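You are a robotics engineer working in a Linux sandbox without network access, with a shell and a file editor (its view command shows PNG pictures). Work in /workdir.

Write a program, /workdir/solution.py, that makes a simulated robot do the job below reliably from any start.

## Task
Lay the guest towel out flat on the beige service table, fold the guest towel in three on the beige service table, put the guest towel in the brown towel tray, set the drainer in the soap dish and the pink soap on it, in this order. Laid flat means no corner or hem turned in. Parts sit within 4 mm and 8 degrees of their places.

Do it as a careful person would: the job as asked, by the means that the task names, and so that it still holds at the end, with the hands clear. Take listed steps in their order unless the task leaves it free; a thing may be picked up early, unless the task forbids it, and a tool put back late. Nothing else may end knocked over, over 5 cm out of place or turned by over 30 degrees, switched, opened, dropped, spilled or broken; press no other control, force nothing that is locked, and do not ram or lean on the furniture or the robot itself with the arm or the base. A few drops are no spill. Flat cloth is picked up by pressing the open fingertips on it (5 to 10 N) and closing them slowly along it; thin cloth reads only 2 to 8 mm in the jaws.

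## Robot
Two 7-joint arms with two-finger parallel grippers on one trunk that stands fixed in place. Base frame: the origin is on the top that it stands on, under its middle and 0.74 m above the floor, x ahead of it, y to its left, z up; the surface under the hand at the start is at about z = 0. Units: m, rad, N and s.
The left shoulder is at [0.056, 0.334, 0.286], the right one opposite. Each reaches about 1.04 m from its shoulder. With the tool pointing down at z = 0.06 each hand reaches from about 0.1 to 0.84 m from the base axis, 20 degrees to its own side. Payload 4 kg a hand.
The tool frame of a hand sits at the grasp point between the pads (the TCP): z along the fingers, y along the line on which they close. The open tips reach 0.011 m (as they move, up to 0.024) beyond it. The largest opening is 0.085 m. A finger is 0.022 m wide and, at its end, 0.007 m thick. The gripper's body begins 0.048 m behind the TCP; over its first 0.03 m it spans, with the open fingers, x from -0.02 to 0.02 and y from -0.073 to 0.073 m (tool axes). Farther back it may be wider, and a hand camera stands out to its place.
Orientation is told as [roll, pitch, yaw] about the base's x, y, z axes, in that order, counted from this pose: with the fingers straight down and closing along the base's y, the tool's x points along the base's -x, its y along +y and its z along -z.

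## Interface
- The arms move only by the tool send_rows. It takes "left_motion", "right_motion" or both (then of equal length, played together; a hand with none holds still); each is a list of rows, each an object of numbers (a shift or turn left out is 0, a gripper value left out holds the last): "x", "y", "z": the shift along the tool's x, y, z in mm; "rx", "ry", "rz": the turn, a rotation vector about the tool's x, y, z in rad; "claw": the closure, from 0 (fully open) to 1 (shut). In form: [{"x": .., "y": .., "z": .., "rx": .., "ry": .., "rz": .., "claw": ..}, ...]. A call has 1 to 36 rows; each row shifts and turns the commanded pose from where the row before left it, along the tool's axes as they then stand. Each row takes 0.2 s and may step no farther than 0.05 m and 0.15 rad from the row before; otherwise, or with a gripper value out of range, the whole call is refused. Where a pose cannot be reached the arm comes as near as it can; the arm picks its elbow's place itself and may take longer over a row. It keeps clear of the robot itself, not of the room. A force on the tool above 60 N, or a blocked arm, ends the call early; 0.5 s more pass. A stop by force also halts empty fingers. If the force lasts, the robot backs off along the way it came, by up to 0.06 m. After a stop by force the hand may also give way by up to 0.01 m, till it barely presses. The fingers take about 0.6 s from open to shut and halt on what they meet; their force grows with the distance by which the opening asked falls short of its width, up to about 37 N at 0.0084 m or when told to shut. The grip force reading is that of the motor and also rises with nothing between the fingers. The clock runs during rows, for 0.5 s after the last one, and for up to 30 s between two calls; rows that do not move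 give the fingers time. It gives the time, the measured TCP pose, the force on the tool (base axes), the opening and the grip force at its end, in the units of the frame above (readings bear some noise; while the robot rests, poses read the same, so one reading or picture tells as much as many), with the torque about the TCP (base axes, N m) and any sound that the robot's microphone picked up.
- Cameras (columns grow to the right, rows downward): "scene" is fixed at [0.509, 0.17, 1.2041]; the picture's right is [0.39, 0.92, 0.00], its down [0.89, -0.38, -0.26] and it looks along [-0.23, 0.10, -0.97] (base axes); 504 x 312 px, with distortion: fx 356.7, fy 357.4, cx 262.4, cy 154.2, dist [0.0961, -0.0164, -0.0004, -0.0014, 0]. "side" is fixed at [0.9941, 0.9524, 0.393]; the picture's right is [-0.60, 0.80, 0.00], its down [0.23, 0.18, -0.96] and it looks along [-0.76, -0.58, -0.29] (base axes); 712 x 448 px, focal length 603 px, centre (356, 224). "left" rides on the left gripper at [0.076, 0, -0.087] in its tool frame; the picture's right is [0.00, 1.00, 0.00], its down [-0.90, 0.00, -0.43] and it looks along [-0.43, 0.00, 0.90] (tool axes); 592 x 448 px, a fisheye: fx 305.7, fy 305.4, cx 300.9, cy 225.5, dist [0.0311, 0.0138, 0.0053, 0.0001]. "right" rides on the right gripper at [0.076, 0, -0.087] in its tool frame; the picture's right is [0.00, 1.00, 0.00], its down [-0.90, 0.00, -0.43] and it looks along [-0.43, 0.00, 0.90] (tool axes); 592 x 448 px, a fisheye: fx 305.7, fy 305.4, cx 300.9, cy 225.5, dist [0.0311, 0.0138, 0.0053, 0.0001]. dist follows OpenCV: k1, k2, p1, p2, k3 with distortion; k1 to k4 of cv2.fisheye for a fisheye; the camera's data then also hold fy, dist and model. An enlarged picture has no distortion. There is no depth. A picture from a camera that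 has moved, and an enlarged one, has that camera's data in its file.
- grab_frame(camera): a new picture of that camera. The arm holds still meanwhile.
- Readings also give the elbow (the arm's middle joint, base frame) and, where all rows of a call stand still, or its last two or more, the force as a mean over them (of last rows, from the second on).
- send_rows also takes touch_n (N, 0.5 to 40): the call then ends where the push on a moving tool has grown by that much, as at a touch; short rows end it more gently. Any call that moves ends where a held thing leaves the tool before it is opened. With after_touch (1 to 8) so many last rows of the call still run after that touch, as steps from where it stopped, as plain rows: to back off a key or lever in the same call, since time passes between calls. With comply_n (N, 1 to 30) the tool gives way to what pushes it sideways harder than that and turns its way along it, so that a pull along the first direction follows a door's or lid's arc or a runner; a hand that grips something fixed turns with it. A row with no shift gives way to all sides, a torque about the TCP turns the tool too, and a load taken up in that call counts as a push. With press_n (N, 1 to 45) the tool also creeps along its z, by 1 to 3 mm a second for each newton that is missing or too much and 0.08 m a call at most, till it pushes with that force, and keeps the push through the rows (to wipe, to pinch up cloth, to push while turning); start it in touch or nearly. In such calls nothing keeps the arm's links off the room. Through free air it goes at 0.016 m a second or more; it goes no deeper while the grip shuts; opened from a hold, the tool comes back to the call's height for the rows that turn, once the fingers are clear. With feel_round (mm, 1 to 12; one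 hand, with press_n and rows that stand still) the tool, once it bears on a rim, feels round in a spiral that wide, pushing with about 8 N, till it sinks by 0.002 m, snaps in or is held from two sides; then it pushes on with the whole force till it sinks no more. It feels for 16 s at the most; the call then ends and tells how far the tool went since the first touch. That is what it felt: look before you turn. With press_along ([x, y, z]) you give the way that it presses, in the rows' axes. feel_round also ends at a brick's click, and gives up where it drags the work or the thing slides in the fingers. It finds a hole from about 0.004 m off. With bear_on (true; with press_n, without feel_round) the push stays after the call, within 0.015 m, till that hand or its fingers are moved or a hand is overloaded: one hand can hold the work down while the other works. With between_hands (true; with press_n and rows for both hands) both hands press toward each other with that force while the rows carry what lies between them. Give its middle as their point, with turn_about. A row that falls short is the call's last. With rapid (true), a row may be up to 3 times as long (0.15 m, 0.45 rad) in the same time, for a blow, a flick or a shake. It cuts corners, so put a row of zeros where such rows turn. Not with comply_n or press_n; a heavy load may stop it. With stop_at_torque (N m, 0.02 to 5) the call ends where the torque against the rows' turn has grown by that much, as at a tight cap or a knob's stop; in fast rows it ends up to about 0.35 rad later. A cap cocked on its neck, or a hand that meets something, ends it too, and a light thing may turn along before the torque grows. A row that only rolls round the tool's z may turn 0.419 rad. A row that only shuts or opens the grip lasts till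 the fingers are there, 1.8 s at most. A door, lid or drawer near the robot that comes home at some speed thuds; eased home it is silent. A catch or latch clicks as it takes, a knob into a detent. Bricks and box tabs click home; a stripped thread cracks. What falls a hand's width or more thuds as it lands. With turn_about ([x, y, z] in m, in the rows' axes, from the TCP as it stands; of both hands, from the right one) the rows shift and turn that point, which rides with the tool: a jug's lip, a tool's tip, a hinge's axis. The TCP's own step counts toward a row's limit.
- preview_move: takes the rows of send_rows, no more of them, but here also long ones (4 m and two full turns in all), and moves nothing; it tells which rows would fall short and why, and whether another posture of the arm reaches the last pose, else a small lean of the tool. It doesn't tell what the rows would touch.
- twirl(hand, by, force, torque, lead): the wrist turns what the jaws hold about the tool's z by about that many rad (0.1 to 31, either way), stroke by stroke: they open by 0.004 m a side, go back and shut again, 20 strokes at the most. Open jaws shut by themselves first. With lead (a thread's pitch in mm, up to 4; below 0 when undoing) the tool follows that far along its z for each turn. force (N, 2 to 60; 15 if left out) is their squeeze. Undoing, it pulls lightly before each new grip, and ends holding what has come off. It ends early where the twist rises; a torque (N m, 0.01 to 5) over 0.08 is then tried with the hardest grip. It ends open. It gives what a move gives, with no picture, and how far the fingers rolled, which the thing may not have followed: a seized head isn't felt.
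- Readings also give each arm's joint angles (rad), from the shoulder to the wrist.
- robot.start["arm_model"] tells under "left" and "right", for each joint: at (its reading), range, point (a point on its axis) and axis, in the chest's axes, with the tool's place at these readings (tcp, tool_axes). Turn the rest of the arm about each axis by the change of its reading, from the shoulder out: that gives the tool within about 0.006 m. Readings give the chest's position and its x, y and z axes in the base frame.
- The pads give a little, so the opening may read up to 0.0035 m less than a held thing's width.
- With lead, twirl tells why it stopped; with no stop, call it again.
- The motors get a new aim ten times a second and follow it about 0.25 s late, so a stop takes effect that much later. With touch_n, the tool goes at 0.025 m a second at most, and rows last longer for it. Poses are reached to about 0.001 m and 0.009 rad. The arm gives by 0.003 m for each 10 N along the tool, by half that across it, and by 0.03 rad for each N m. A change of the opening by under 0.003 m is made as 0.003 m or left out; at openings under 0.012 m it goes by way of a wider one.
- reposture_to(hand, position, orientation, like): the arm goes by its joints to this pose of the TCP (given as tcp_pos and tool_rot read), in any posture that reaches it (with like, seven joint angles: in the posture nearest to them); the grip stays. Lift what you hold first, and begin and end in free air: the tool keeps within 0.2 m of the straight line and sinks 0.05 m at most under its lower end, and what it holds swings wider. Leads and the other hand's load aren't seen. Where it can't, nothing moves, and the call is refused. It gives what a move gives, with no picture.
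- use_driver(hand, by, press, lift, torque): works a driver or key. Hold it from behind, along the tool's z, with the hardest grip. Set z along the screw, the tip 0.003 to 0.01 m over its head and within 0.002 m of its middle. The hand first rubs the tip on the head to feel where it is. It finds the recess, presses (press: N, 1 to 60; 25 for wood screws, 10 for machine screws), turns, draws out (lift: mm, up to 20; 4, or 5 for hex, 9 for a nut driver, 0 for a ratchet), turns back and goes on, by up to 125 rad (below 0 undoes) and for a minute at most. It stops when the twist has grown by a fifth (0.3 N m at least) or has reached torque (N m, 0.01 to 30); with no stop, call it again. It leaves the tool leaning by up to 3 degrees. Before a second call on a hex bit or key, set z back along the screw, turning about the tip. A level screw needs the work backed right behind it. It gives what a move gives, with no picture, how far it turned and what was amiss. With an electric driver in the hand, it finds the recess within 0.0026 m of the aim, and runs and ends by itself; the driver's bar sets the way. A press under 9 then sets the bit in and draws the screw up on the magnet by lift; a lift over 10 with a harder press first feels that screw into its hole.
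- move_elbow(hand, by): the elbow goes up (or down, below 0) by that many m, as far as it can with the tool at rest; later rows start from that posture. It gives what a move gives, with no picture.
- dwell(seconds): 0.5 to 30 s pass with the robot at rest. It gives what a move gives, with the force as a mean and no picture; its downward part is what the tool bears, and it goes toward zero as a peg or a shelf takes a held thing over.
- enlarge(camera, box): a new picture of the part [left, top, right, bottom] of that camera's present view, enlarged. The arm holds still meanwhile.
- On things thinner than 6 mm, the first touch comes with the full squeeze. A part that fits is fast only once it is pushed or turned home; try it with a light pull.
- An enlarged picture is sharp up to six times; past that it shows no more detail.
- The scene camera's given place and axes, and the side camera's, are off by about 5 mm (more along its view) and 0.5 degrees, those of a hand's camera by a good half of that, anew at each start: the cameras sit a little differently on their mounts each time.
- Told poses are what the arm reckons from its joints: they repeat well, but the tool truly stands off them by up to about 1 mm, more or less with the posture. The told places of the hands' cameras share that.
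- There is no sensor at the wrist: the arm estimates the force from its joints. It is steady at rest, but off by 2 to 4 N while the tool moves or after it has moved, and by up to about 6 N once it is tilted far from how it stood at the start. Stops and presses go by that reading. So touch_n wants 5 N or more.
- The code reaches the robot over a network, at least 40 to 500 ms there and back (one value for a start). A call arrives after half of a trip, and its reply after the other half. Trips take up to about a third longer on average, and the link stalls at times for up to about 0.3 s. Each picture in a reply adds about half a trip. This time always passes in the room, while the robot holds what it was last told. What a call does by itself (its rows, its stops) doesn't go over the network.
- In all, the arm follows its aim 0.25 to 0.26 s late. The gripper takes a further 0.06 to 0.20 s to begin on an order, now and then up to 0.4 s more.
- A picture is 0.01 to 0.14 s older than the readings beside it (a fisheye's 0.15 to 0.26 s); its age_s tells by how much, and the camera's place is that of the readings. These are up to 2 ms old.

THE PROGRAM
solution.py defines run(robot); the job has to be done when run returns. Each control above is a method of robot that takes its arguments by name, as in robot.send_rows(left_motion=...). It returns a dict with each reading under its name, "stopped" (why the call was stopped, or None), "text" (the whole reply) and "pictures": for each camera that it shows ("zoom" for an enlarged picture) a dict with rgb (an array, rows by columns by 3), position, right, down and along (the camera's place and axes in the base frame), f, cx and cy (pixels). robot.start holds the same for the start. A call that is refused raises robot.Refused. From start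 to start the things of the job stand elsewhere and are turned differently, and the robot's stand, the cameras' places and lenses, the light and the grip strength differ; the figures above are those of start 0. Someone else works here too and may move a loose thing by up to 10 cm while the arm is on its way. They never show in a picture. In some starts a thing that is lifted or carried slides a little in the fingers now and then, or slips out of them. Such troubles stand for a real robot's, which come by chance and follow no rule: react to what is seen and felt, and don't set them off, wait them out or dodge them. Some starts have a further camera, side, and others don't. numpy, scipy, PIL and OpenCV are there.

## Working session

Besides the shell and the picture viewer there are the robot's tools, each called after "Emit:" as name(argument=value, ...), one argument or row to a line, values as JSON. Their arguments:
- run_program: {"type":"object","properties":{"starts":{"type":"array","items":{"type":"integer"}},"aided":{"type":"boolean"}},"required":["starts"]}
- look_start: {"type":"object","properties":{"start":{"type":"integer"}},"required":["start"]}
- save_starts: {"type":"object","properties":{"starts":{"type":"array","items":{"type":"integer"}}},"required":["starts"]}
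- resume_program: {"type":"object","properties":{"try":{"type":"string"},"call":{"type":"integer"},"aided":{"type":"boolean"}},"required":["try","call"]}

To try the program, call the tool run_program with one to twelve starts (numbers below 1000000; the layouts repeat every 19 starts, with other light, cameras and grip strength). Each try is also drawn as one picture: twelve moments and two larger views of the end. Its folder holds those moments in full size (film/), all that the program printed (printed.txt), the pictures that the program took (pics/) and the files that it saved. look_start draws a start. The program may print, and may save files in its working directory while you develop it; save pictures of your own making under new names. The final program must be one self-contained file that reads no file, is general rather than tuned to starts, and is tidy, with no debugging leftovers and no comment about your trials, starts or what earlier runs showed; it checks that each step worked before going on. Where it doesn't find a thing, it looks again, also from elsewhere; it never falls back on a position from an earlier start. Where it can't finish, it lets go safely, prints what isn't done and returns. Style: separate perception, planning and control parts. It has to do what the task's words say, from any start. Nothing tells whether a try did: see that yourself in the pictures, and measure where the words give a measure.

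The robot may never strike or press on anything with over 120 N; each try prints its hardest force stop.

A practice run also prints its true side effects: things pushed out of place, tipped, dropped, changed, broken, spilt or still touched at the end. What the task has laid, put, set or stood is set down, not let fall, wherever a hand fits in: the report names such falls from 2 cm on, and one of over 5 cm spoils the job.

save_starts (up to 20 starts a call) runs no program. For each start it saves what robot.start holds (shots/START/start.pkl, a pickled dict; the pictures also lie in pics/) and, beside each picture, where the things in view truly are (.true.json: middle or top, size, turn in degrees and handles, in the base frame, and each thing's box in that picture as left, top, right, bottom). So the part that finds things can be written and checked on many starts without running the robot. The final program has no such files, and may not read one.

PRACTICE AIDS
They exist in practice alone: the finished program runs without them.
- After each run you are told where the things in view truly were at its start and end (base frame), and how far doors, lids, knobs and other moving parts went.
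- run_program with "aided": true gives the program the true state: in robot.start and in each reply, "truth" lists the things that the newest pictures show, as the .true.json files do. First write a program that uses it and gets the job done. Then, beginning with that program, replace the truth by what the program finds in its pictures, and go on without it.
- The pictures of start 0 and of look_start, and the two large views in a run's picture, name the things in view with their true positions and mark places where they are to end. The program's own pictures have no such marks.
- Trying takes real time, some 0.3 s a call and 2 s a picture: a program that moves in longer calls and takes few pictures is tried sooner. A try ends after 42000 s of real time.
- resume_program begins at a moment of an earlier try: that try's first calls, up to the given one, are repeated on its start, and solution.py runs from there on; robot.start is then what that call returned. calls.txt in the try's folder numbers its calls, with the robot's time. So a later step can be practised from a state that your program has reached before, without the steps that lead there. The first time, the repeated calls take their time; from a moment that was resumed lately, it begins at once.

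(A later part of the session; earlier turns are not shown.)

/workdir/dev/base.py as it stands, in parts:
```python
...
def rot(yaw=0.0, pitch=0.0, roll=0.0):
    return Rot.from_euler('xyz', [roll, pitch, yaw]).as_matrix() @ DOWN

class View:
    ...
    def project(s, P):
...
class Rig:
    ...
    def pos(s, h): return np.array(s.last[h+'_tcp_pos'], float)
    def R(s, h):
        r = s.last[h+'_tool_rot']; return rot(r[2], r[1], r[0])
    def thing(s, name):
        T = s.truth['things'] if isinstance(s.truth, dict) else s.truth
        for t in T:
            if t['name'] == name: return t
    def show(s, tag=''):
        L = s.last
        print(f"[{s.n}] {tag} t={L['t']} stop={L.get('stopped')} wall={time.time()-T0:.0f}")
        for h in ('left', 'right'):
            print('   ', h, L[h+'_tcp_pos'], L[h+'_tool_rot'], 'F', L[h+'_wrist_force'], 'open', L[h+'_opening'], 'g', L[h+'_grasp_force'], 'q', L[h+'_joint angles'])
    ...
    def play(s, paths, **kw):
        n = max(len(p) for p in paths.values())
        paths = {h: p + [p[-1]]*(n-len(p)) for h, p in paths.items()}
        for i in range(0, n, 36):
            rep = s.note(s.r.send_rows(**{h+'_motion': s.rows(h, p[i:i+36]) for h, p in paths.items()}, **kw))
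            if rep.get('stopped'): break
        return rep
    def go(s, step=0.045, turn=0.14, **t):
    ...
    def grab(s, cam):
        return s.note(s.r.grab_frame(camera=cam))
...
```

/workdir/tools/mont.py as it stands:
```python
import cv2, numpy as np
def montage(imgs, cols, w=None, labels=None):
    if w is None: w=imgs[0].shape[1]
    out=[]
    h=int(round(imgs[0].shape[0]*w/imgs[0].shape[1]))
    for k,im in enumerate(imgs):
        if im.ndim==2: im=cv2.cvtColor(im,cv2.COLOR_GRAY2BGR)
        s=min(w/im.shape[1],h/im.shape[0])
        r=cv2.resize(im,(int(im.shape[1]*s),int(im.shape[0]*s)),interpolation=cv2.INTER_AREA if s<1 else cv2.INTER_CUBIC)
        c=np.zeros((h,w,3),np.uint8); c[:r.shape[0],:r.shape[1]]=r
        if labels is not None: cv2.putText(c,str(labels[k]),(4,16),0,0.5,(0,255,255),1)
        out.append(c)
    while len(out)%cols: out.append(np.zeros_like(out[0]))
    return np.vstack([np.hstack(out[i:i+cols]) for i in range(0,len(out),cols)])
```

```bash
cd /workdir; cat >> dev/base.py <<'EOF'
def towel(g, tag=''):
    t = g.thing('guest towel')
    if t is None: print('   no towel truth'); return None
    C = np.array(t['own_corners'])
    print('   towel', tag, t['centre'], C.tolist(), 'open', t['lies_open'], 'top', t['top_z'], 'sides', np.round(np.linalg.norm(C-np.roll(C,-1,0),axis=1),3), {k:v for k,v in t.items() if k not in ('name','centre','corners','own_corners','lies_open','top_z','box')})
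    return C
def claw(w): return float(np.clip(1-w/0.085,0,1))
EOF
cat > dev/e2.py <<'EOF'
def run(robot):
    g = Rig(robot)
    tub = g.thing('laundry tub'); c = np.array(tub['centre']); yaw = math.radians(tub['yaw']-90)
    u = np.array([math.cos(yaw), math.sin(yaw), 0]); v = np.array([-u[1], u[0], 0]); c[2]=0
    Z = np.array([0,0,1.])
    p = c + 0.09*u + 0.022*v
    g.go(right=((0.35,-0.35,0.3),), left=(p+0.12*Z, rot(yaw), claw(0.04))); g.show('above')
    g.grab('left')
    g.go(left=(p+0.06*Z,)); g.show()
    g.go(left=(p+0.01*Z,), touch_n=6, step=0.005); g.show('touch')
    g.grab('left')
    g.play({'left':[(g.pos('left'), g.R('left'), claw(0.04*(1-k/8))) for k in range(1,9)]+[(g.pos('left'), g.R('left'), 1.0)]*2}, press_n=6); g.show('pinch')
    g.grab('left')
    g.go(left=(p+0.2*Z,), step=0.02); g.show('lift'); g.grab('side'); towel(g)
    g.go(left=(p+0.6*Z,), step=0.03); g.show('lift'); g.grab('side'); towel(g)
    g.go(left=((0.45,-0.05,0.6),), step=0.03); g.show('lift'); g.grab('side'); towel(g); g.grab('left'); g.grab('scene')
EOF
cat dev/base.py dev/e2.py > solution.py
```

```text
(no output)
```

Emit:
run_program(
  starts=[1],
  aided=true,
)

```text
start 1: the program ran to its end; ended at 28 s after 15 calls; force stops 0; side effects: guest towel is still touched; picture: runs/004_start1/film.png
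truly, at the start (base frame, m): guest towel middle [0.288, 0.183, 0.024], its own corners [[0.411, 0.2, 0.007], [0.35, 0.286, 0.007], [0.164, 0.192, 0.024], [0.203, 0.074, 0.048]], 27% lying open; beige service table top [0.33, -0.15, 0.0], turned 90.0 degrees; towel tray top [0.489, -0.467, 0.004], turned 72.0 degrees; soap drainer middle [0.58, 0.214, 0.014], turned 180.0 degrees; guest soap middle [0.58, 0.294, 0.015], turned 180.0 degrees; laundry tub middle [0.287, 0.185, 0.033], turned 117.0 degrees; soap dish middle [0.58, 0.12, 0.012], turned 180.0 degrees; soap tray middle [0.58, 0.2, 0.006], turned 90.0 degrees
truly, at the end (base frame, m): guest towel middle [0.352, 0.205, 0.313], its own corners [[0.352, 0.219, 0.315], [0.373, 0.244, 0.446], [0.386, 0.233, 0.134], [0.326, 0.162, 0.077]], 15% lying open; beige service table top [0.33, -0.15, 0.0], turned 90.0 degrees; towel tray top [0.489, -0.467, 0.004], turned 72.0 degrees; soap drainer middle [0.58, 0.214, 0.014], turned 180.0 degrees; guest soap middle [0.58, 0.294, 0.015], turned 180.0 degrees; brown towel tray middle [0.489, -0.467, 0.011], turned 72.0 degrees
-1.0, 2.257, 1.019, 0.724, 1.354]
    right [0.3496, -0.3504, 0.2997] [0.0, -0.002, 0.0] F [-4.3, -4.0, 1.0] open 0.0853 g 0.0 q [1.22, -0.138, 1.18, 1.934, 0.134, 1.262, 3.056]
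[4] touch t=7.4 stop=stopped in row 5 (left hand): the force on the tool changed by as much as was asked; the commanded pose now lies on the row's line, as far along as the tool got wall=24
    left [0.3584, 0.2447, 0.0451] [0.005, 0.002, 0.464] F [-0.5, -3.1, 2.1] open 0.0403 g 0.1 q [-0.382, 0.761, -0.948, 2.265, 1.077, 0.691, 1.306]
    right [0.3496, -0.3504, 0.2997] [0.0, -0.002, 0.0] F [-4.0, -4.0, 0.8] open 0.0853 g 0.1 q [1.22, -0.138, 1.182, 1.932, 0.134, 1.264, 3.056]
[6] pinch t=16.2 stop=None wall=96
    left [0.3579, 0.2464, 0.0365] [0.0, -0.003, 0.473] F [0.4, 0.5, 5.5] open 0.004 g 6.1 q [-0.363, 0.77, -0.909, 2.281, 1.126, 0.658, 1.26]
    right [0.3496, -0.3504, 0.2997] [0.0, -0.002, 0.0] F [-4.2, -3.9, 0.9] open 0.0853 g 0.0 q [1.22, -0.138, 1.18, 1.932, 0.134, 1.264, 3.056]
[8] lift t=19.1 stop=None wall=129
    left [0.3567, 0.2446, 0.1993] [0.0, -0.001, 0.473] F [0.8, -0.9, -1.0] open 0.0025 g 43.7 q [-0.745, 0.511, -1.415, 2.061, 0.585, 1.072, 1.716]
    right [0.3496, -0.3503, 0.2997] [-0.002, 0.0, 0.0] F [-4.0, -4.0, 0.9] open 0.0853 g 0.1 q [1.22, -0.136, 1.182, 1.932, 0.134, 1.264, 3.058]
   towel  [0.289, 0.19, 0.05] [[0.41, 0.2, 0.007], [0.362, 0.273, 0.104], [0.164, 0.192, 0.024], [0.203, 0.074, 0.048]] open 0.26 top 0.177 sides [0.131 0.228 0.127 0.246] {}
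[10] lift t=23.2 stop=None wall=170
    left [0.3583, 0.2458, 0.5394] [-0.002, -0.005, 0.473] F [-0.8, -1.4, -0.4] open 0.0025 g 43.8 q [-0.572, 0.169, -1.11, 1.005, 0.175, 2.051, 2.218]
    right [0.3496, -0.3503, 0.2997] [0.0, -0.002, 0.0] F [-4.2, -4.1, 0.8] open 0.0853 g 0.0 q [1.22, -0.138, 1.18, 1.932, 0.134, 1.264, 3.056]
   towel  [0.334, 0.24, 0.31] [[0.334, 0.251, 0.313], [0.363, 0.272, 0.443], [0.359, 0.283, 0.131], [0.289, 0.201, 0.075]] open 0.16 top 0.518 sides [0.135 0.312 0.121 0.247] {}
[12] lift t=26.8 stop=None wall=206
    left [0.3662, 0.2188, 0.5425] [-0.003, -0.003, 0.473] F [-1.0, -0.5, 1.5] open 0.0025 g 43.5 q [0.312, 0.112, -0.04, 0.969, 0.007, 2.056, 2.318]
    right [0.3496, -0.3503, 0.2997] [0.0, -0.002, 0.0] F [-3.7, -4.1, 1.2] open 0.0853 g 0.1 q [1.22, -0.138, 1.18, 1.932, 0.134, 1.264, 3.056]
   towel  [0.35, 0.209, 0.312] [[0.35, 0.22, 0.315], [0.373, 0.244, 0.446], [0.388, 0.239, 0.135], [0.316, 0.168, 0.077]] open 0.15 top 0.521 sides [0.135 0.311 0.117 0.246] {}
```

```bash
cd /workdir; cat > tools/pics.py <<'EOF'
import sys,glob,os; sys.path.insert(0,os.path.dirname(__file__))
from mont import *
# usage: pics.py run cols width [glob ...]
d=sorted(glob.glob(f'runs/{int(sys.argv[1]):03d}_*'))[0] if sys.argv[1].isdigit() else sys.argv[1]
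pats=sys.argv[4:] or ['pics/*.png']
F=[f for p in pats for f in sorted(glob.glob(d+'/'+p)) if not os.path.basename(f).startswith('000_') or len(sys.argv)>4]
cv2.imwrite('view/m.jpg',montage([cv2.imread(f) for f in F],int(sys.argv[2]),int(sys.argv[3]),[os.path.basename(f)[:-4] for f in F]),[1,88])
print(len(F))
EOF
python3 tools/pics.py 4 3 520; head -12 runs/004_start1/printed.txt | cut -c1-300
```

```text
8
[1] above t=4.3 stop=None wall=8
    left [0.3569, 0.245, 0.12] [0.001, 0.002, 0.464] F [-1.0, -1.0, 0.2] open 0.0403 g 0.1 q [-0.565, 0.639, -1.206, 2.192, 0.81, 0.878, 1.525]
    right [0.3494, -0.3503, 0.2996] [0.0, 0.0, 0.0] F [-3.8, -3.9, 0.7] open 0.0853 g 0.1 q [1.222, -0.138, 1.182, 1.934, 0.134, 1.264, 3.058]
[3]  t=5.7 stop=None wall=14
    left [0.3574, 0.2453, 0.0594] [0.003, 0.002, 0.464] F [0.1, -0.4, 1.0] open 0.0403 g 0.1 q [-0.421, 0.735, -1.0, 2.257, 1.019, 0.724, 1.354]
    right [0.3496, -0.3504, 0.2997] [0.0, -0.002, 0.0] F [-4.3, -4.0, 1.0] open 0.0853 g 0.0 q [1.22, -0.138, 1.18, 1.934, 0.134, 1.262, 3.056]
[4] touch t=7.4 stop=stopped in row 5 (left hand): the force on the tool changed by as much as was asked; the commanded pose now lies on the row's line, as far along as the tool got wall=24
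    left [0.3584, 0.2447, 0.0451] [0.005, 0.002, 0.464] F [-0.5, -3.1, 2.1] open 0.0403 g 0.1 q [-0.382, 0.761, -0.948, 2.265, 1.077, 0.691, 1.306]
    right [0.3496, -0.3504, 0.2997] [0.0, -0.002, 0.0] F [-4.0, -4.0, 0.8] open 0.0853 g 0.1 q [1.22, -0.138, 1.182, 1.932, 0.134, 1.264, 3.056]
[6] pinch t=16.2 stop=None wall=96
    left [0.3579, 0.2464, 0.0365] [0.0, -0.003, 0.473] F [0.4, 0.5, 5.5] open 0.004 g 6.1 q [-0.363, 0.77, -0.909, 2.281, 1.126, 0.658, 1.26]
    right [0.3496, -0.3504, 0.2997] [0.0, -0.002, 0.0] F [-4.2, -3.9, 0.9] open 0.0853 g 0.0 q [1.22, -0.138, 1.18, 1.932, 0.134, 1.264, 3.056]
```

View /workdir/view/m.jpg

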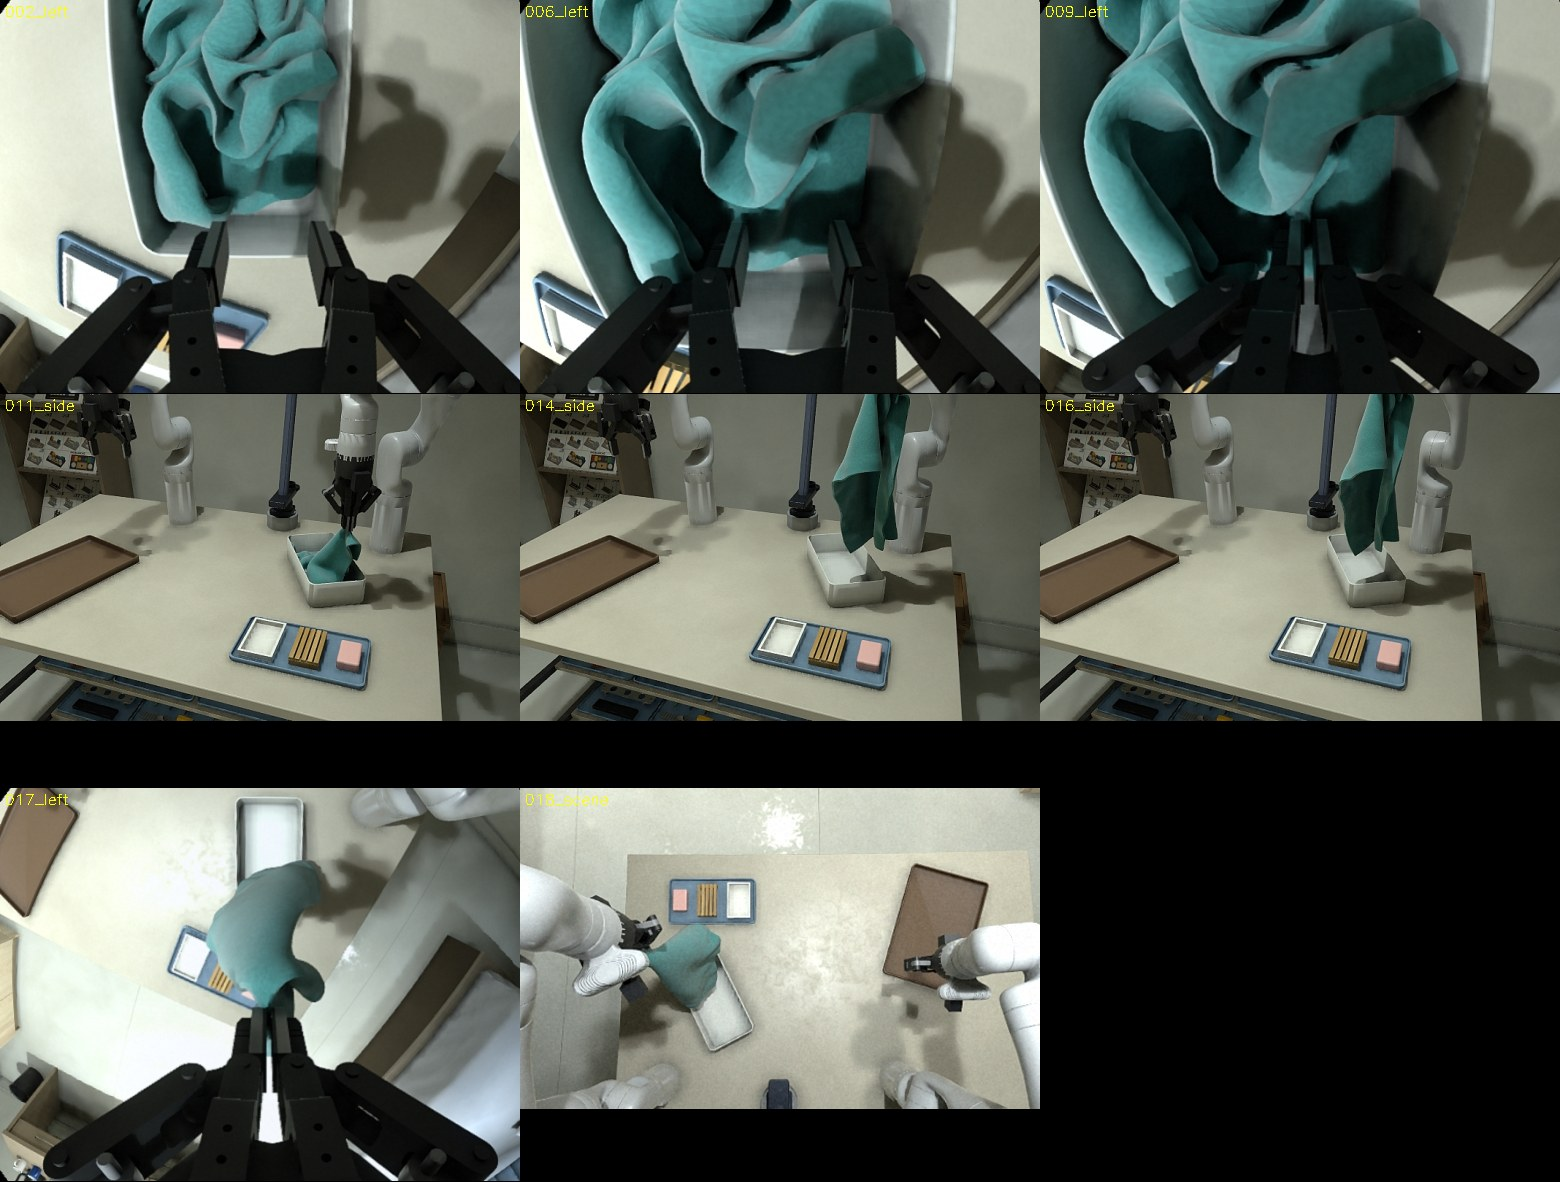

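```bash
cd /workdir; cat > dev/kin.py <<'EOF'
import numpy as np
from scipy.spatial.transform import Rotation as Rot
def axis_turn(a, t):
    K = np.array([[0,-a[2],a[1]],[a[2],0,-a[0]],[-a[1],a[0],0]])
    return np.eye(3) + np.sin(t)*K + (1-np.cos(t))*K@K
class Arm:
    def __init__(s, start, h):
        m = start['arm_model'][h]; c = np.array(start['chest position'])
        s.at = np.array(m['at']); s.lim = np.array(m['range']); s.pt = np.array(m['point'])+c
        s.ax = np.array(m['axis']); s.ax /= np.linalg.norm(s.ax,axis=1)[:,None]
        s.tcp = np.array(m['tcp'])+c; s.T = np.array(m['tool_axes']).T
    def fk(s, q):
        R = np.eye(3); t = np.zeros(3); P = []; A = []
        for i in range(7):
            P.append(R@s.pt[i]+t); A.append(R@s.ax[i])
            Q = axis_turn(s.ax[i], q[i]-s.at[i]); t = t + R@(s.pt[i]-Q@s.pt[i]); R = R@Q
        return R@s.tcp+t, R@s.T, np.array(P), np.array(A)
    def ik(s, p, Rt, q, it=60, margin=0.05):
        q = np.array(q, float)
        for k in range(it):
            x, R, P, A = s.fk(q)
            e = np.r_[p-x, 0.3*Rot.from_matrix(Rt@R.T).as_rotvec()]
            if np.linalg.norm(e) < 5e-4: break
            J = np.vstack([np.cross(A, x-P).T, 0.3*A.T])
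            free = np.ones(7)
            for _ in range(2):
                Jf = J*free
                dq = Jf.T@np.linalg.solve(Jf@Jf.T+1e-4*np.eye(6), e)
                hit = ((q+dq < s.lim[:,0]+margin) | (q+dq > s.lim[:,1]-margin)) & (free>0)
                if not hit.any(): break
                free[hit] = 0.05
            dq *= min(1, 0.4/max(1e-9,abs(dq).max()))
            q = np.clip(q+dq, s.lim[:,0]+margin, s.lim[:,1]-margin)
        return q, np.linalg.norm(e)
EOF
cat > /tmp/t.py <<'EOF'
import sys,pickle; sys.path.insert(0,'dev')
from kin import *; from base import *
np.set_printoptions(precision=3,suppress=True,linewidth=160)
for i in range(19):
    s=pickle.load(open(f'shots/{i}/start.pkl','rb')); print(i,s['left_joint angles'],s['right_joint angles'])
s=pickle.load(open('shots/1/start.pkl','rb'))
L=Arm(s,'left'); R=Arm(s,'right')
for A in (L,R):
    x,Rm,P,Ax=A.fk(np.zeros(7)); print(x,'\n',Rm,'\n',P,'\n',Ax)
print(L.fk([0.312, 0.112, -0.04, 0.969, 0.007, 2.056, 2.318])[0])
for y in (0.1,-0.1,-0.25):
  for x in (0.2,0.3,0.45,0.6,0.7):
    out=[]
    for tilt in (0,0.3,0.6,0.9,1.2):
        d=np.array([x-0.056,y-0.334]); az=np.arctan2(d[1],d[0])
        zm=0; q=np.array([-az,0.7,0,1.3,0,1.1,0])
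        for z in np.arange(0.03,0.9,0.03):
            q2,e=L.ik(np.array([x,y,z]),rot(az+np.pi/2+0,0,0) if 0 else Rot.from_rotvec([0,0,az]).as_matrix()@rot(0,-tilt)@Rot.from_rotvec([0,0,np.pi/2]).as_matrix(),q)
            if e<1e-3: zm=z; q=q2
        out.append(zm)
    print(x,y,np.array(out))
EOF
python3 /tmp/t.py
```

```text
0 [-0.846, 0.101, 0.464, 1.709, -0.045, 1.342, -1.824] [0.876, 0.452, 0.009, 1.377, -0.003, 1.311, 2.274]
1 [-0.988, 0.654, -1.691, 1.609, 0.649, 1.613, 2.442] [0.747, 0.358, -0.045, 1.534, 0.017, 1.25, 2.347]
2 [0.194, 0.417, 0.806, 1.485, -0.304, 1.368, -2.51] [0.789, 0.339, -0.005, 1.388, 0.002, 1.414, 2.349]
3 [2.002, -0.44, 1.346, 1.789, 0.431, 1.468, 2.414] [0.719, 0.361, -0.075, 1.564, 0.028, 1.218, 2.342]
4 [-1.063, 0.621, -1.7, 1.625, 0.616, 1.602, 2.498] [0.763, 0.307, -0.007, 1.353, 0.002, 1.48, 2.372]
5 [0.407, 0.421, 1.042, 1.433, -0.361, 1.492, -2.519] [0.731, 0.363, -0.061, 1.566, 0.023, 1.213, 2.344]
6 [-0.024, 0.059, -0.264, 1.681, 0.016, 1.405, 2.899] [0.342, 0.466, -0.384, 1.44, 0.178, 1.269, 2.4]
7 [-0.735, 0.44, -1.086, 1.758, 0.415, 1.197, 2.672] [0.246, 0.463, -0.466, 1.532, 0.216, 1.197, 2.393]
8 [0.593, 0.548, 1.059, 1.471, -0.48, 1.401, -2.658] [0.18, 0.426, -0.529, 1.494, 0.22, 1.279, 2.409]
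9 [0.239, 0.344, 0.581, 1.545, -0.192, 1.311, -2.777] [0.836, 0.365, 0.031, 1.328, -0.01, 1.447, 2.335]
10 [0.473, 0.595, 1.045, 1.527, -0.522, 1.323, -2.513] [0.703, 0.309, -0.084, 1.405, 0.024, 1.429, 2.356]
11 [0.515, 0.539, 1.169, 1.447, -0.496, 1.477, -2.496] [0.494, 0.237, -0.251, 1.541, 0.059, 1.37, 2.391]
12 [0.337, 0.456, 0.965, 1.48, -0.377, 1.401, -2.498] [0.681, 0.325, -0.108, 1.527, 0.035, 1.29, 2.349]
13 [0.347, 0.51, 0.981, 1.292, -0.415, 1.552, -2.564] [0.742, 0.318, -0.042, 1.405, 0.014, 1.421, 2.358]
14 [0.297, 0.307, 0.714, 1.67, -0.211, 1.243, -2.677] [0.192, 0.414, -0.501, 1.496, 0.202, 1.286, 2.428]
15 [0.25, 0.405, 0.723, 1.421, -0.269, 1.412, -2.665] [0.768, 0.374, -0.026, 1.543, 0.01, 1.225, 2.346]
16 [-0.759, 0.791, -1.644, 1.62, 0.789, 1.59, 2.243] [0.321, 0.469, -0.412, 1.447, 0.19, 1.265, 2.391]
17 [0.644, 0.511, 1.264, 1.529, -0.489, 1.459, -2.505] [0.176, 0.628, -0.51, 1.274, 0.302, 1.314, 2.463]
18 [0.213, 0.309, 0.613, 1.682, -0.188, 1.21, -2.697] [0.398, 0.386, -0.265, 1.253, 0.099, 1.513, 2.492]
[0.06  0.329 1.33 ] 
 [[-1. -0. -0.]
 [ 0. -1.  0.]
 [-0.  0.  1.]] 
 [[0.06  0.33  0.158]
 [0.06  0.336 0.286]
 [0.06  0.342 0.496]
 [0.06  0.335 0.707]
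 [0.06  0.329 0.915]
 [0.06  0.329 1.021]
 [0.06  0.329 1.188]] 
 [[ 0.  0. -1.]
 [-0.  1.  0.]
 [-0.  0.  1.]
 [-0.  1. -0.]
 [-0. -0.  1.]
 [-0.  1.  0.]
 [-0.  0.  1.]]
[ 0.06  -0.329  1.331] 
 [[-1.  0.  0.]
 [-0. -1. -0.]
 [ 0. -0.  1.]] 
 [[ 0.06  -0.33   0.158]
 [ 0.06  -0.335  0.286]
 [ 0.06  -0.342  0.496]
 [ 0.06  -0.335  0.707]
 [ 0.06  -0.329  0.915]
 [ 0.06  -0.329  1.021]
 [ 0.06  -0.329  1.189]] 
 [[ 0.  0.  1.]
 [ 0.  1.  0.]
 [ 0.  0. -1.]
 [-0.  1. -0.]
 [-0. -0. -1.]
 [-0.  1.  0.]
 [-0.  0. -1.]]
[0.366 0.22  0.543]
0.2 0.1 [0.51 0.6  0.69 0.81 0.87]
0.3 0.1 [0.51 0.6  0.72 0.81 0.87]
0.45 0.1 [0.48 0.6  0.69 0.78 0.87]
0.6 0.1 [0.39 0.51 0.63 0.72 0.84]
0.7 0.1 [0.24 0.42 0.54 0.66 0.78]
0.2 -0.1 [0.48 0.6  0.69 0.75 0.87]
0.3 -0.1 [0.45 0.57 0.69 0.78 0.87]
0.45 -0.1 [0.39 0.51 0.63 0.72 0.84]
0.6 -0.1 [0.21 0.39 0.54 0.66 0.78]
0.7 -0.1 [0.   0.27 0.45 0.6  0.72]
0.2 -0.25 [0.39 0.51 0.63 0.72 0.84]
0.3 -0.25 [0.33 0.48 0.6  0.72 0.81]
0.45 -0.25 [0.18 0.39 0.54 0.66 0.78]
0.6 -0.25 [0.   0.21 0.42 0.57 0.69]
0.7 -0.25 [0.   0.   0.27 0.48 0.63]
```

```bash
cd /workdir; cat >> dev/base.py <<'EOF'
def lean(az, tilt, yaw):
    return Rot.from_rotvec(tilt*np.array([math.sin(az), -math.cos(az), 0])).as_matrix() @ rot(yaw)
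Z = np.array([0,0,1.])
EOF
cat > dev/e3.py <<'EOF'
def run(robot):
    g = Rig(robot); g.last = robot.dwell(seconds=0.5) if 'left_tcp_pos' not in robot.start else robot.start
    g.go(left=[((0.42,0.15,0.56), lean(-0.5,0.4,0.3)), ((0.58,-0.1,0.52), lean(-0.7,0.65,0.0))], right=((0.3,-0.45,0.3),)); g.show('over lane')
    g.go(left=[((0.56,-0.1,0.44), lean(-0.7,0.55,0.0)), ((0.19,-0.1,0.06), rot(0)), ((0.16,-0.1,0.035),)], step=0.035); g.show('laid')
    g.grab('scene'); towel(g); g.grab('side')
    g.go(right=((0.45,-0.2,0.3), rot(0.5))); g.grab('right'); g.show()
EOF
cat dev/base.py dev/e3.py > solution.py
```

```text
(no output)
```

Emit:
resume_program(
  try="004_start1",
  call=11,
  aided=true,
)

```text
start 1: the program ran to its end; ended at 35 s after 6 calls; force stops 0; side effects: guest towel is still touched; picture: runs/005_start1/film.png
truly, at the start (base frame, m): guest towel middle [0.288, 0.183, 0.024], its own corners [[0.411, 0.2, 0.007], [0.35, 0.286, 0.007], [0.164, 0.192, 0.024], [0.203, 0.074, 0.048]], 27% lying open; beige service table top [0.33, -0.15, 0.0], turned 90.0 degrees; towel tray top [0.489, -0.467, 0.004], turned 72.0 degrees; soap drainer middle [0.58, 0.214, 0.014], turned 180.0 degrees; guest soap middle [0.58, 0.294, 0.015], turned 180.0 degrees; laundry tub middle [0.287, 0.185, 0.033], turned 117.0 degrees; soap dish middle [0.58, 0.12, 0.012], turned 180.0 degrees; soap tray middle [0.58, 0.2, 0.006], turned 90.0 degrees
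truly, at the end (base frame, m): guest towel middle [0.326, -0.099, 0.008], its own corners [[0.329, -0.124, 0.008], [0.214, -0.12, 0.033], [0.509, -0.078, 0.013], [0.548, -0.136, 0.003]], 50% lying open; beige service table top [0.33, -0.15, 0.0], turned 90.0 degrees; towel tray top [0.489, -0.467, 0.004], turned 72.0 degrees; soap drainer middle [0.58, 0.214, 0.014], turned 180.0 degrees; guest soap middle [0.58, 0.294, 0.015], turned 180.0 degrees; laundry tub middle [0.286, 0.185, 0.033], turned 117.0 degrees; brown towel tray middle [0.489, -0.467, 0.011], turned 72.0 degrees
[1] over lane t=26.7 stop=None wall=244
    left [0.5796, -0.1007, 0.5185] [-0.454, -0.473, 0.117] F [1.0, 0.5, 1.4] open 0.0025 g 43.8 q [0.337, 0.606, -0.986, 0.721, 0.721, 1.372, 2.169]
    right [0.3001, -0.45, 0.3008] [-0.002, -0.002, -0.002] F [-1.8, -3.1, 1.1] open 0.0853 g 0.0 q [1.309, -0.613, 1.098, 1.979, 0.541, 1.485, 2.794]
[2] laid t=31.6 stop=None wall=306
    left [0.1632, -0.101, 0.0386] [-0.008, -0.012, -0.003] F [2.4, -0.9, 11.6] open 0.0025 g 43.7 q [0.864, 0.843, -0.745, 1.854, 0.829, 0.777, 1.075]
    right [0.3001, -0.4499, 0.3008] [0.0, 0.0, -0.002] F [-1.9, -3.0, 1.1] open 0.0853 g 0.0 q [1.309, -0.613, 1.1, 1.977, 0.541, 1.487, 2.794]
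   towel  [0.326, -0.099, 0.008] [[0.329, -0.124, 0.008], [0.214, -0.12, 0.033], [0.509, -0.078, 0.013], [0.548, -0.136, 0.003]] open 0.5 top 0.045 sides [0.118 0.299 0.071 0.219] {}
[6]  t=34.4 stop=None wall=354
    left [0.1631, -0.1009, 0.0385] [-0.008, -0.011, -0.003] F [2.8, -0.9, 11.9] open 0.0025 g 44.0 q [0.864, 0.845, -0.745, 1.854, 0.827, 0.775, 1.077]
    right [0.4493, -0.1996, 0.2993] [-0.003, 0.002, 0.506] F [-0.3, -4.3, 1.0] open 0.0853 g 0.1 q [2.555, -0.593, 1.7, 1.609, 0.593, 1.468, 2.749]
```

```bash
cd /workdir; python3 tools/pics.py 5 3 620
```

```text
4
```

View /workdir/view/m.jpg

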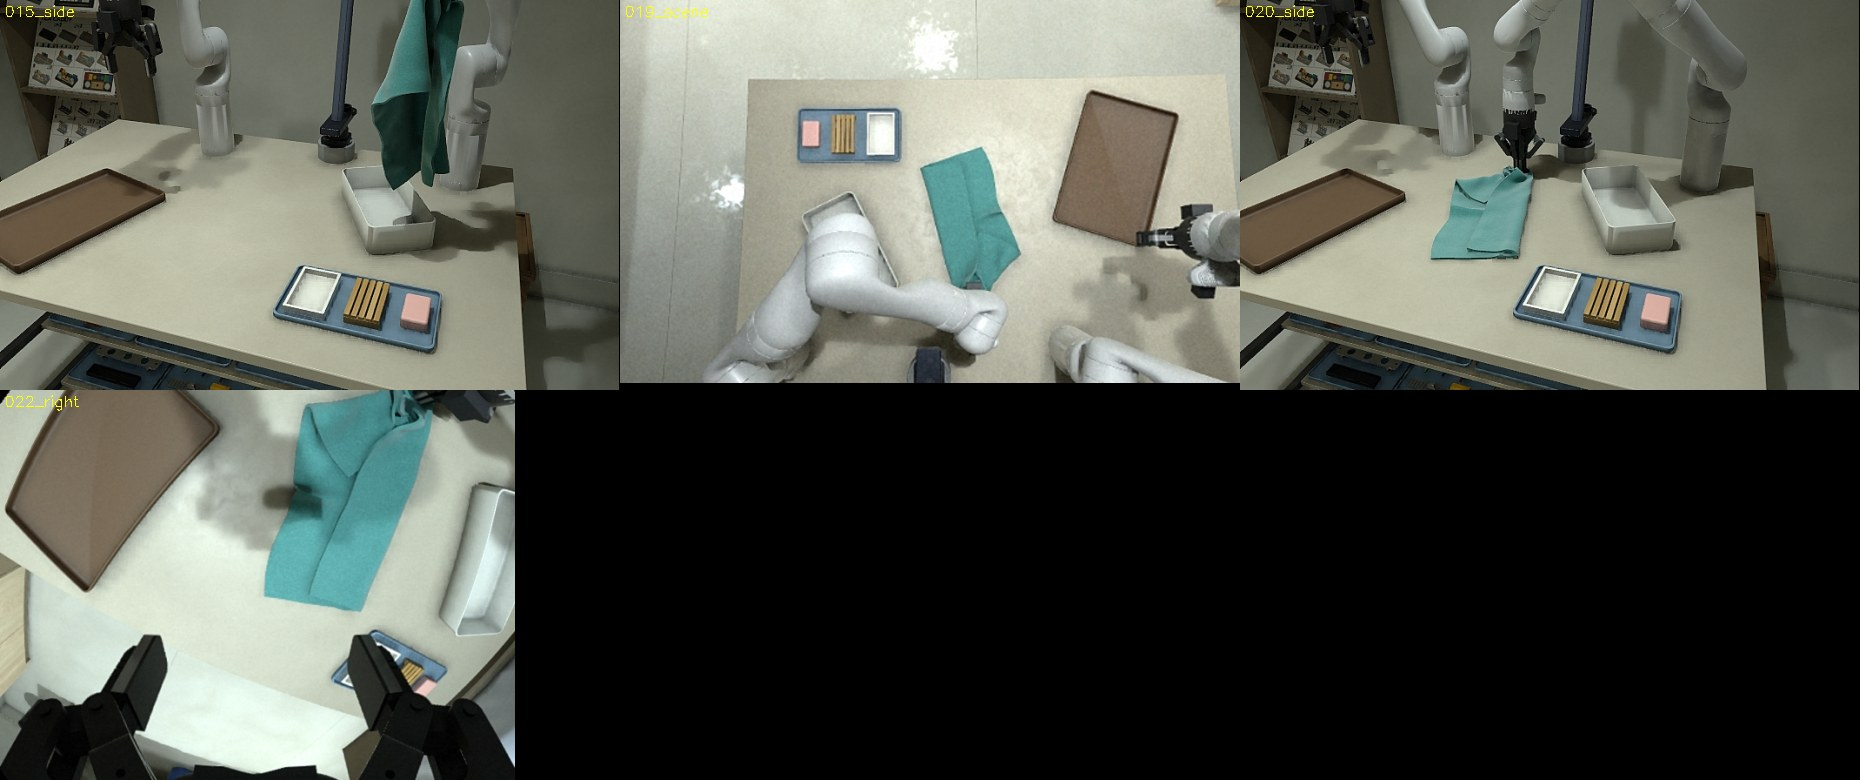

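```bash
cd /workdir; cat > tools/top.py <<'EOF'
import sys,glob,os,json; sys.path.insert(0,'/workdir/dev'); sys.path.insert(0,'/workdir/tools')
from base import *; from mont import montage
def load(f):
    p=json.load(open(f[:-4]+'.json')); p['rgb']=cv2.imread(f)[:,:,::-1]; return View(p)
def rund(n): return sorted(glob.glob(f'/workdir/runs/{int(n):03d}_*'))[0]
def top(v,box,z=0.004,res=0.001,grid=True):
    x0,x1,y0,y1=box
    X,Y=np.meshgrid(np.arange(x1,x0,-res),np.arange(y1,y0,-res),indexing='ij')
    uv=v.project(np.stack([X,Y,np.full_like(X,z)],-1)).astype(np.float32)
    im=cv2.remap(np.ascontiguousarray(v.rgb[:,:,::-1]),uv[...,0],uv[...,1],cv2.INTER_CUBIC)
    if grid:
        for x in np.arange(np.ceil(x0*10)/10,x1,0.1):
            for y in np.arange(np.ceil(y0*10)/10,y1,0.1):
                c=(int(round((y1-y)/res)),int(round((x1-x)/res))); cv2.drawMarker(im,c,(0,0,255),cv2.MARKER_CROSS,7)
                cv2.putText(im,f'{x:.1f},{y:.1f}',(c[0]+2,c[1]-3),0,0.3,(0,0,200),1)
    return im
if __name__=='__main__':
    d=rund(sys.argv[1]); box=[float(a) for a in sys.argv[2].split(',')]
    F=[f for p in sys.argv[3:] for f in sorted(glob.glob(d+'/pics/'+p+'*.png'))]
    ims=[top(load(f),box) for f in F]
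    cv2.imwrite('/workdir/view/m.jpg',montage(ims,min(len(ims),max(1,1900//ims[0].shape[1])),None,[os.path.basename(f) for f in F]),[1,90])
EOF
python3 tools/top.py 5 0.1,0.7,-0.35,0.15 019 022
```

```text
(no output)
```

View /workdir/view/m.jpg

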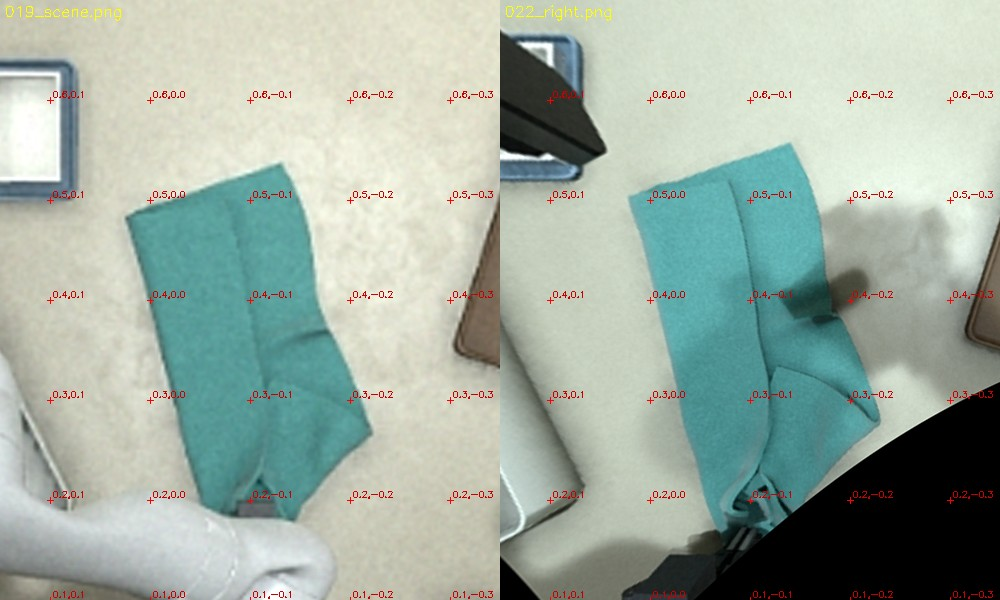

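```bash
cd /workdir; cat >> dev/base.py <<'EOF'
def ext(w): return 0.0245 - (56.9 - math.sqrt(57.15**2 - (w*500-5.3)**2))/1000
def vec(a): return np.array([math.cos(a), math.sin(a), 0])
EOF
cat > dev/e4.py <<'EOF'
def run(robot):
    g = Rig(robot)
    b = vec(math.radians(153)); tip = np.array([0.557,-0.141,0]); p = tip + 0.016*b; R = rot(math.radians(63))
    g.go(right=(p+0.045*Z, R, claw(0.05))); g.show('above')
    g.go(right=(p+0.015*Z,), touch_n=6, step=0.005); g.show('touch')
    q = g.pos('right')
    g.play({'right':[(q, R, claw(0.025)), (q, R, 1.0)]}, press_n=6); g.show('pinch')
    g.grab('right')
    L = 0.43
    g.go(left=[((0.2,-0.05,0.2),), ((0.33,0.09,0.36), rot(0.6))], right=[((0.55,-0.17,0.2),), ((0.5,-0.29,0.36), rot(0.0))], step=0.04); g.show('lift')
    g.grab('side'); towel(g); g.grab('scene'); g.grab('right')
EOF
cat dev/base.py dev/e4.py > solution.py; cat runs/005_start1/calls.txt
```

```text
1 4.3 s send_rows
2 4.5 s grab_frame
3 5.7 s send_rows
4 7.4 s send_rows
5 7.7 s grab_frame
6 16.2 s send_rows
7 16.4 s grab_frame
8 19.1 s send_rows
9 19.3 s grab_frame
10 23.2 s send_rows
11 23.5 s grab_frame
12 26.7 s send_rows
13 31.6 s send_rows
14 31.8 s grab_frame
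15 32.1 s grab_frame
16 34.4 s send_rows
17 34.6 s grab_frame
```

Emit:
resume_program(
  try="005_start1",
  call=17,
  aided=true,
)

```text
start 1: the program ran to its end; ended at 45 s after 8 calls; force stops 0; side effects: guest towel is still touched; picture: runs/006_start1/film.png
truly, at the start (base frame, m): guest towel middle [0.288, 0.183, 0.024], its own corners [[0.411, 0.2, 0.007], [0.35, 0.286, 0.007], [0.164, 0.192, 0.024], [0.203, 0.074, 0.048]], 27% lying open; beige service table top [0.33, -0.15, 0.0], turned 90.0 degrees; towel tray top [0.489, -0.467, 0.004], turned 72.0 degrees; soap drainer middle [0.58, 0.214, 0.014], turned 180.0 degrees; guest soap middle [0.58, 0.294, 0.015], turned 180.0 degrees; laundry tub middle [0.287, 0.185, 0.033], turned 117.0 degrees; soap dish middle [0.58, 0.12, 0.012], turned 180.0 degrees; soap tray middle [0.58, 0.2, 0.006], turned 90.0 degrees
truly, at the end (base frame, m): guest towel middle [0.404, -0.071, 0.275], its own corners [[0.362, -0.07, 0.208], [0.365, 0.035, 0.319], [0.456, -0.178, 0.142], [0.5, -0.292, 0.332]], 29% lying open; beige service table top [0.33, -0.15, 0.0], turned 90.0 degrees; towel tray top [0.489, -0.467, 0.004], turned 72.0 degrees; soap drainer middle [0.58, 0.214, 0.014], turned 180.0 degrees; guest soap middle [0.58, 0.294, 0.015], turned 180.0 degrees; laundry tub middle [0.286, 0.185, 0.033], turned 117.0 degrees; brown towel tray middle [0.489, -0.467, 0.011], turned 72.0 degrees; soap dish middle [0.58, 0.12, 0.012], turned 180.0 degrees; soap tray middle [0.58, 0.2, 0.006], turned 90.0 degrees
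[1] above t=36.9 stop=None wall=100
    left [0.1632, -0.1009, 0.0385] [-0.009, -0.012, -0.003] F [2.6, -0.8, 11.8] open 0.0025 g 44.1 q [0.864, 0.845, -0.745, 1.854, 0.827, 0.775, 1.077]
    right [0.543, -0.1335, 0.0455] [0.0, -0.002, 1.094] F [0.0, -2.1, 1.0] open 0.0505 g 0.0 q [2.875, -1.22, 1.862, 1.595, 1.211, 1.288, 3.011]
[2] touch t=39.0 stop=stopped in row 7 (right hand): the force on the tool changed by as much as was asked; the commanded pose now lies on the row's line, as far along as the tool got wall=120
    left [0.1632, -0.1011, 0.0398] [-0.009, -0.014, -0.004] F [-0.1, 0.8, 4.4] open 0.0025 g 43.3 q [0.864, 0.841, -0.747, 1.854, 0.827, 0.777, 1.075]
    right [0.543, -0.1341, 0.025] [0.002, -0.002, 1.096] F [-1.8, -4.5, 6.3] open 0.0505 g 0.7 q [2.878, -1.251, 1.883, 1.604, 1.244, 1.262, 2.998]
[3] pinch t=40.3 stop=None wall=135
    left [0.1632, -0.1011, 0.0398] [-0.009, -0.014, -0.004] F [-0.2, 0.6, 4.4] open 0.0025 g 43.5 q [0.866, 0.841, -0.747, 1.854, 0.827, 0.777, 1.075]
    right [0.5421, -0.1326, 0.028] [0.005, 0.002, 1.098] F [-0.9, -1.9, 5.7] open 0.0028 g 43.6 q [2.88, -1.248, 1.878, 1.6, 1.237, 1.271, 3.002]
[5] lift t=44.0 stop=None wall=182
    left [0.3311, 0.0906, 0.3586] [-0.002, 0.001, 0.6] F [-0.1, -2.3, -1.0] open 0.0025 g 44.1 q [-0.106, 0.237, -1.04, 1.545, 0.204, 1.475, 1.599]
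    right [0.4981, -0.2916, 0.3574] [0.0, -0.007, 0.009] F [-2.7, 0.7, 0.8] open 0.0028 g 44.1 q [2.433, -0.808, 1.403, 1.367, 0.834, 1.827, 2.325]
   towel  [0.405, -0.071, 0.275] [[0.355, -0.074, 0.21], [0.365, 0.034, 0.319], [0.451, -0.177, 0.146], [0.5, -0.292, 0.332]] open 0.31 top 0.343 sides [0.154 0.286 0.224 0.289] {}
```

```bash
cd /workdir; python3 tools/pics.py 6 3 620
```

```text
5
```

View /workdir/view/m.jpg

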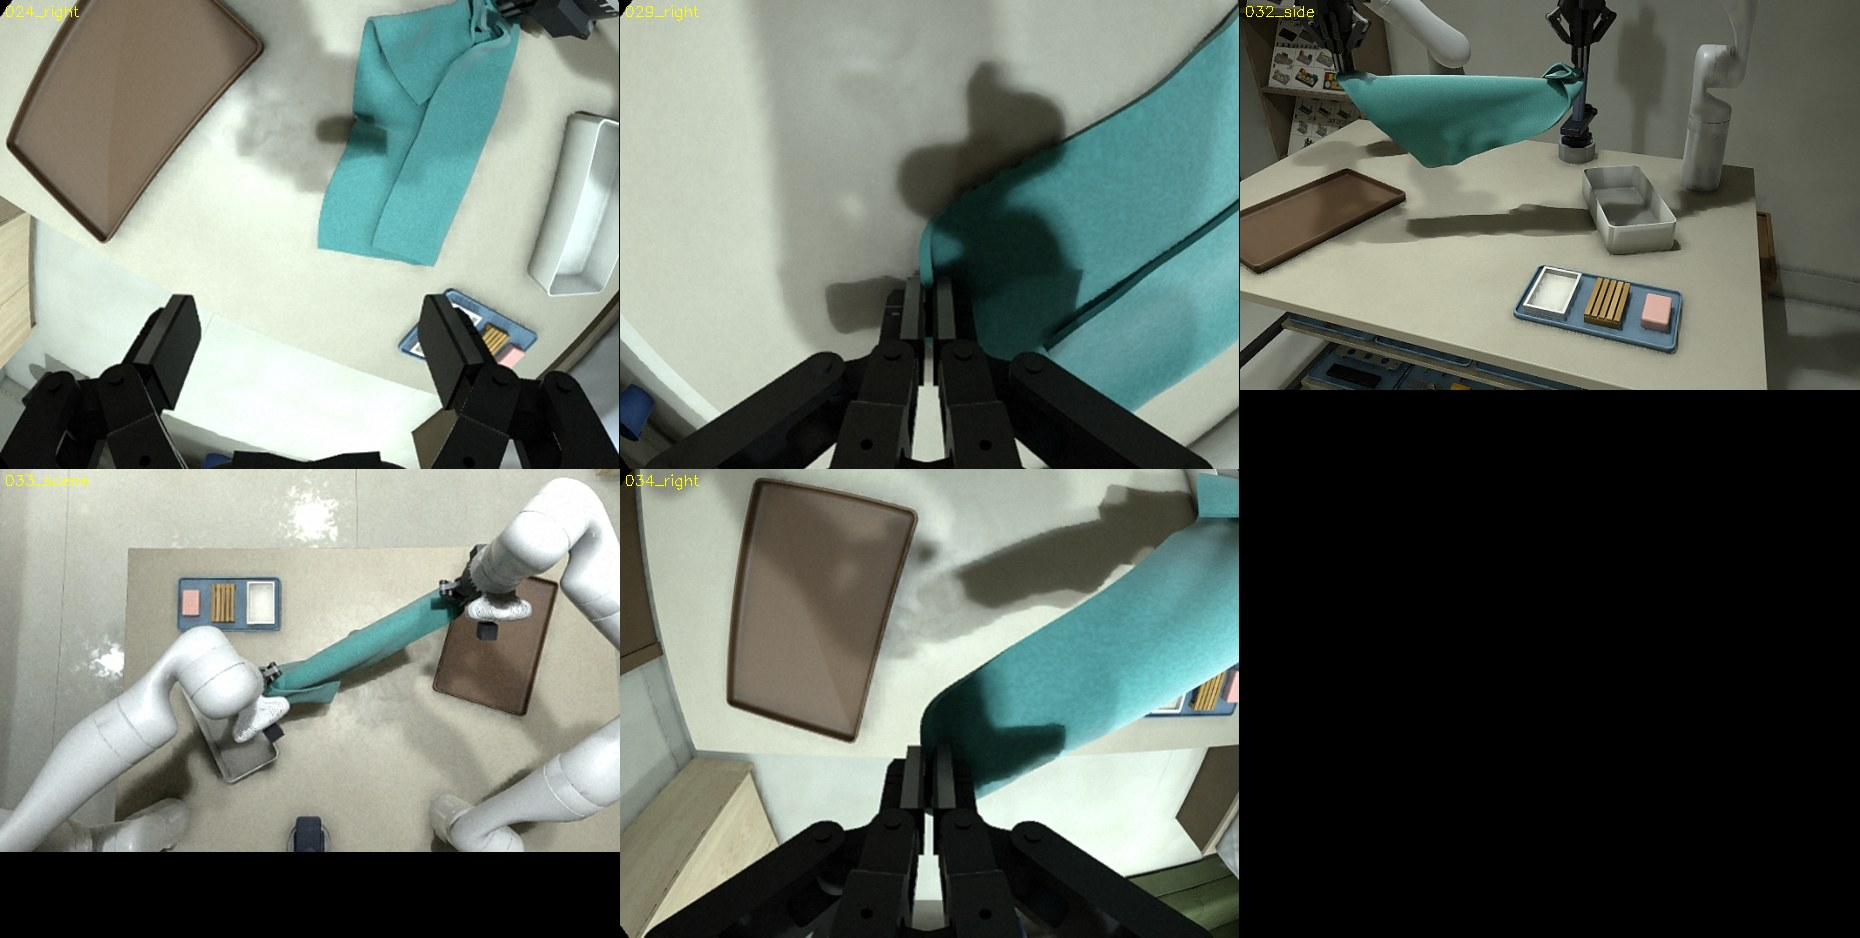

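```bash
cd /workdir; cat > dev/e5.py <<'EOF'
def run(robot):
    g = Rig(robot)
    l = np.array([0.21,-0.03,0]); r = np.array([0.56,-0.275,0]); n = np.array([0.573,0.819,0])
    g.go(left=[(l+0.2*n+0.28*Z, rot(0.9)), (l+0.02*n+0.06*Z,), (l+0.045*Z,)], right=[(r+0.2*n+0.28*Z, rot(0.9)), (r+0.02*n+0.05*Z,), (r+0.035*Z,)], step=0.035); g.show('laid')
    g.go(left=[(None,None,claw(0.04))], right=[(None,None,claw(0.04))]); g.show('open')
    g.go(left=[(l+0.12*Z,), ((0.3,0.15,0.33),rot(0))], right=[(r+0.12*Z,), ((0.48,-0.15,0.36),rot(0))]); g.show('up')
    g.grab('right'); towel(g); g.grab('scene')
EOF
cat dev/base.py dev/e5.py > solution.py
```

```text
(no output)
```

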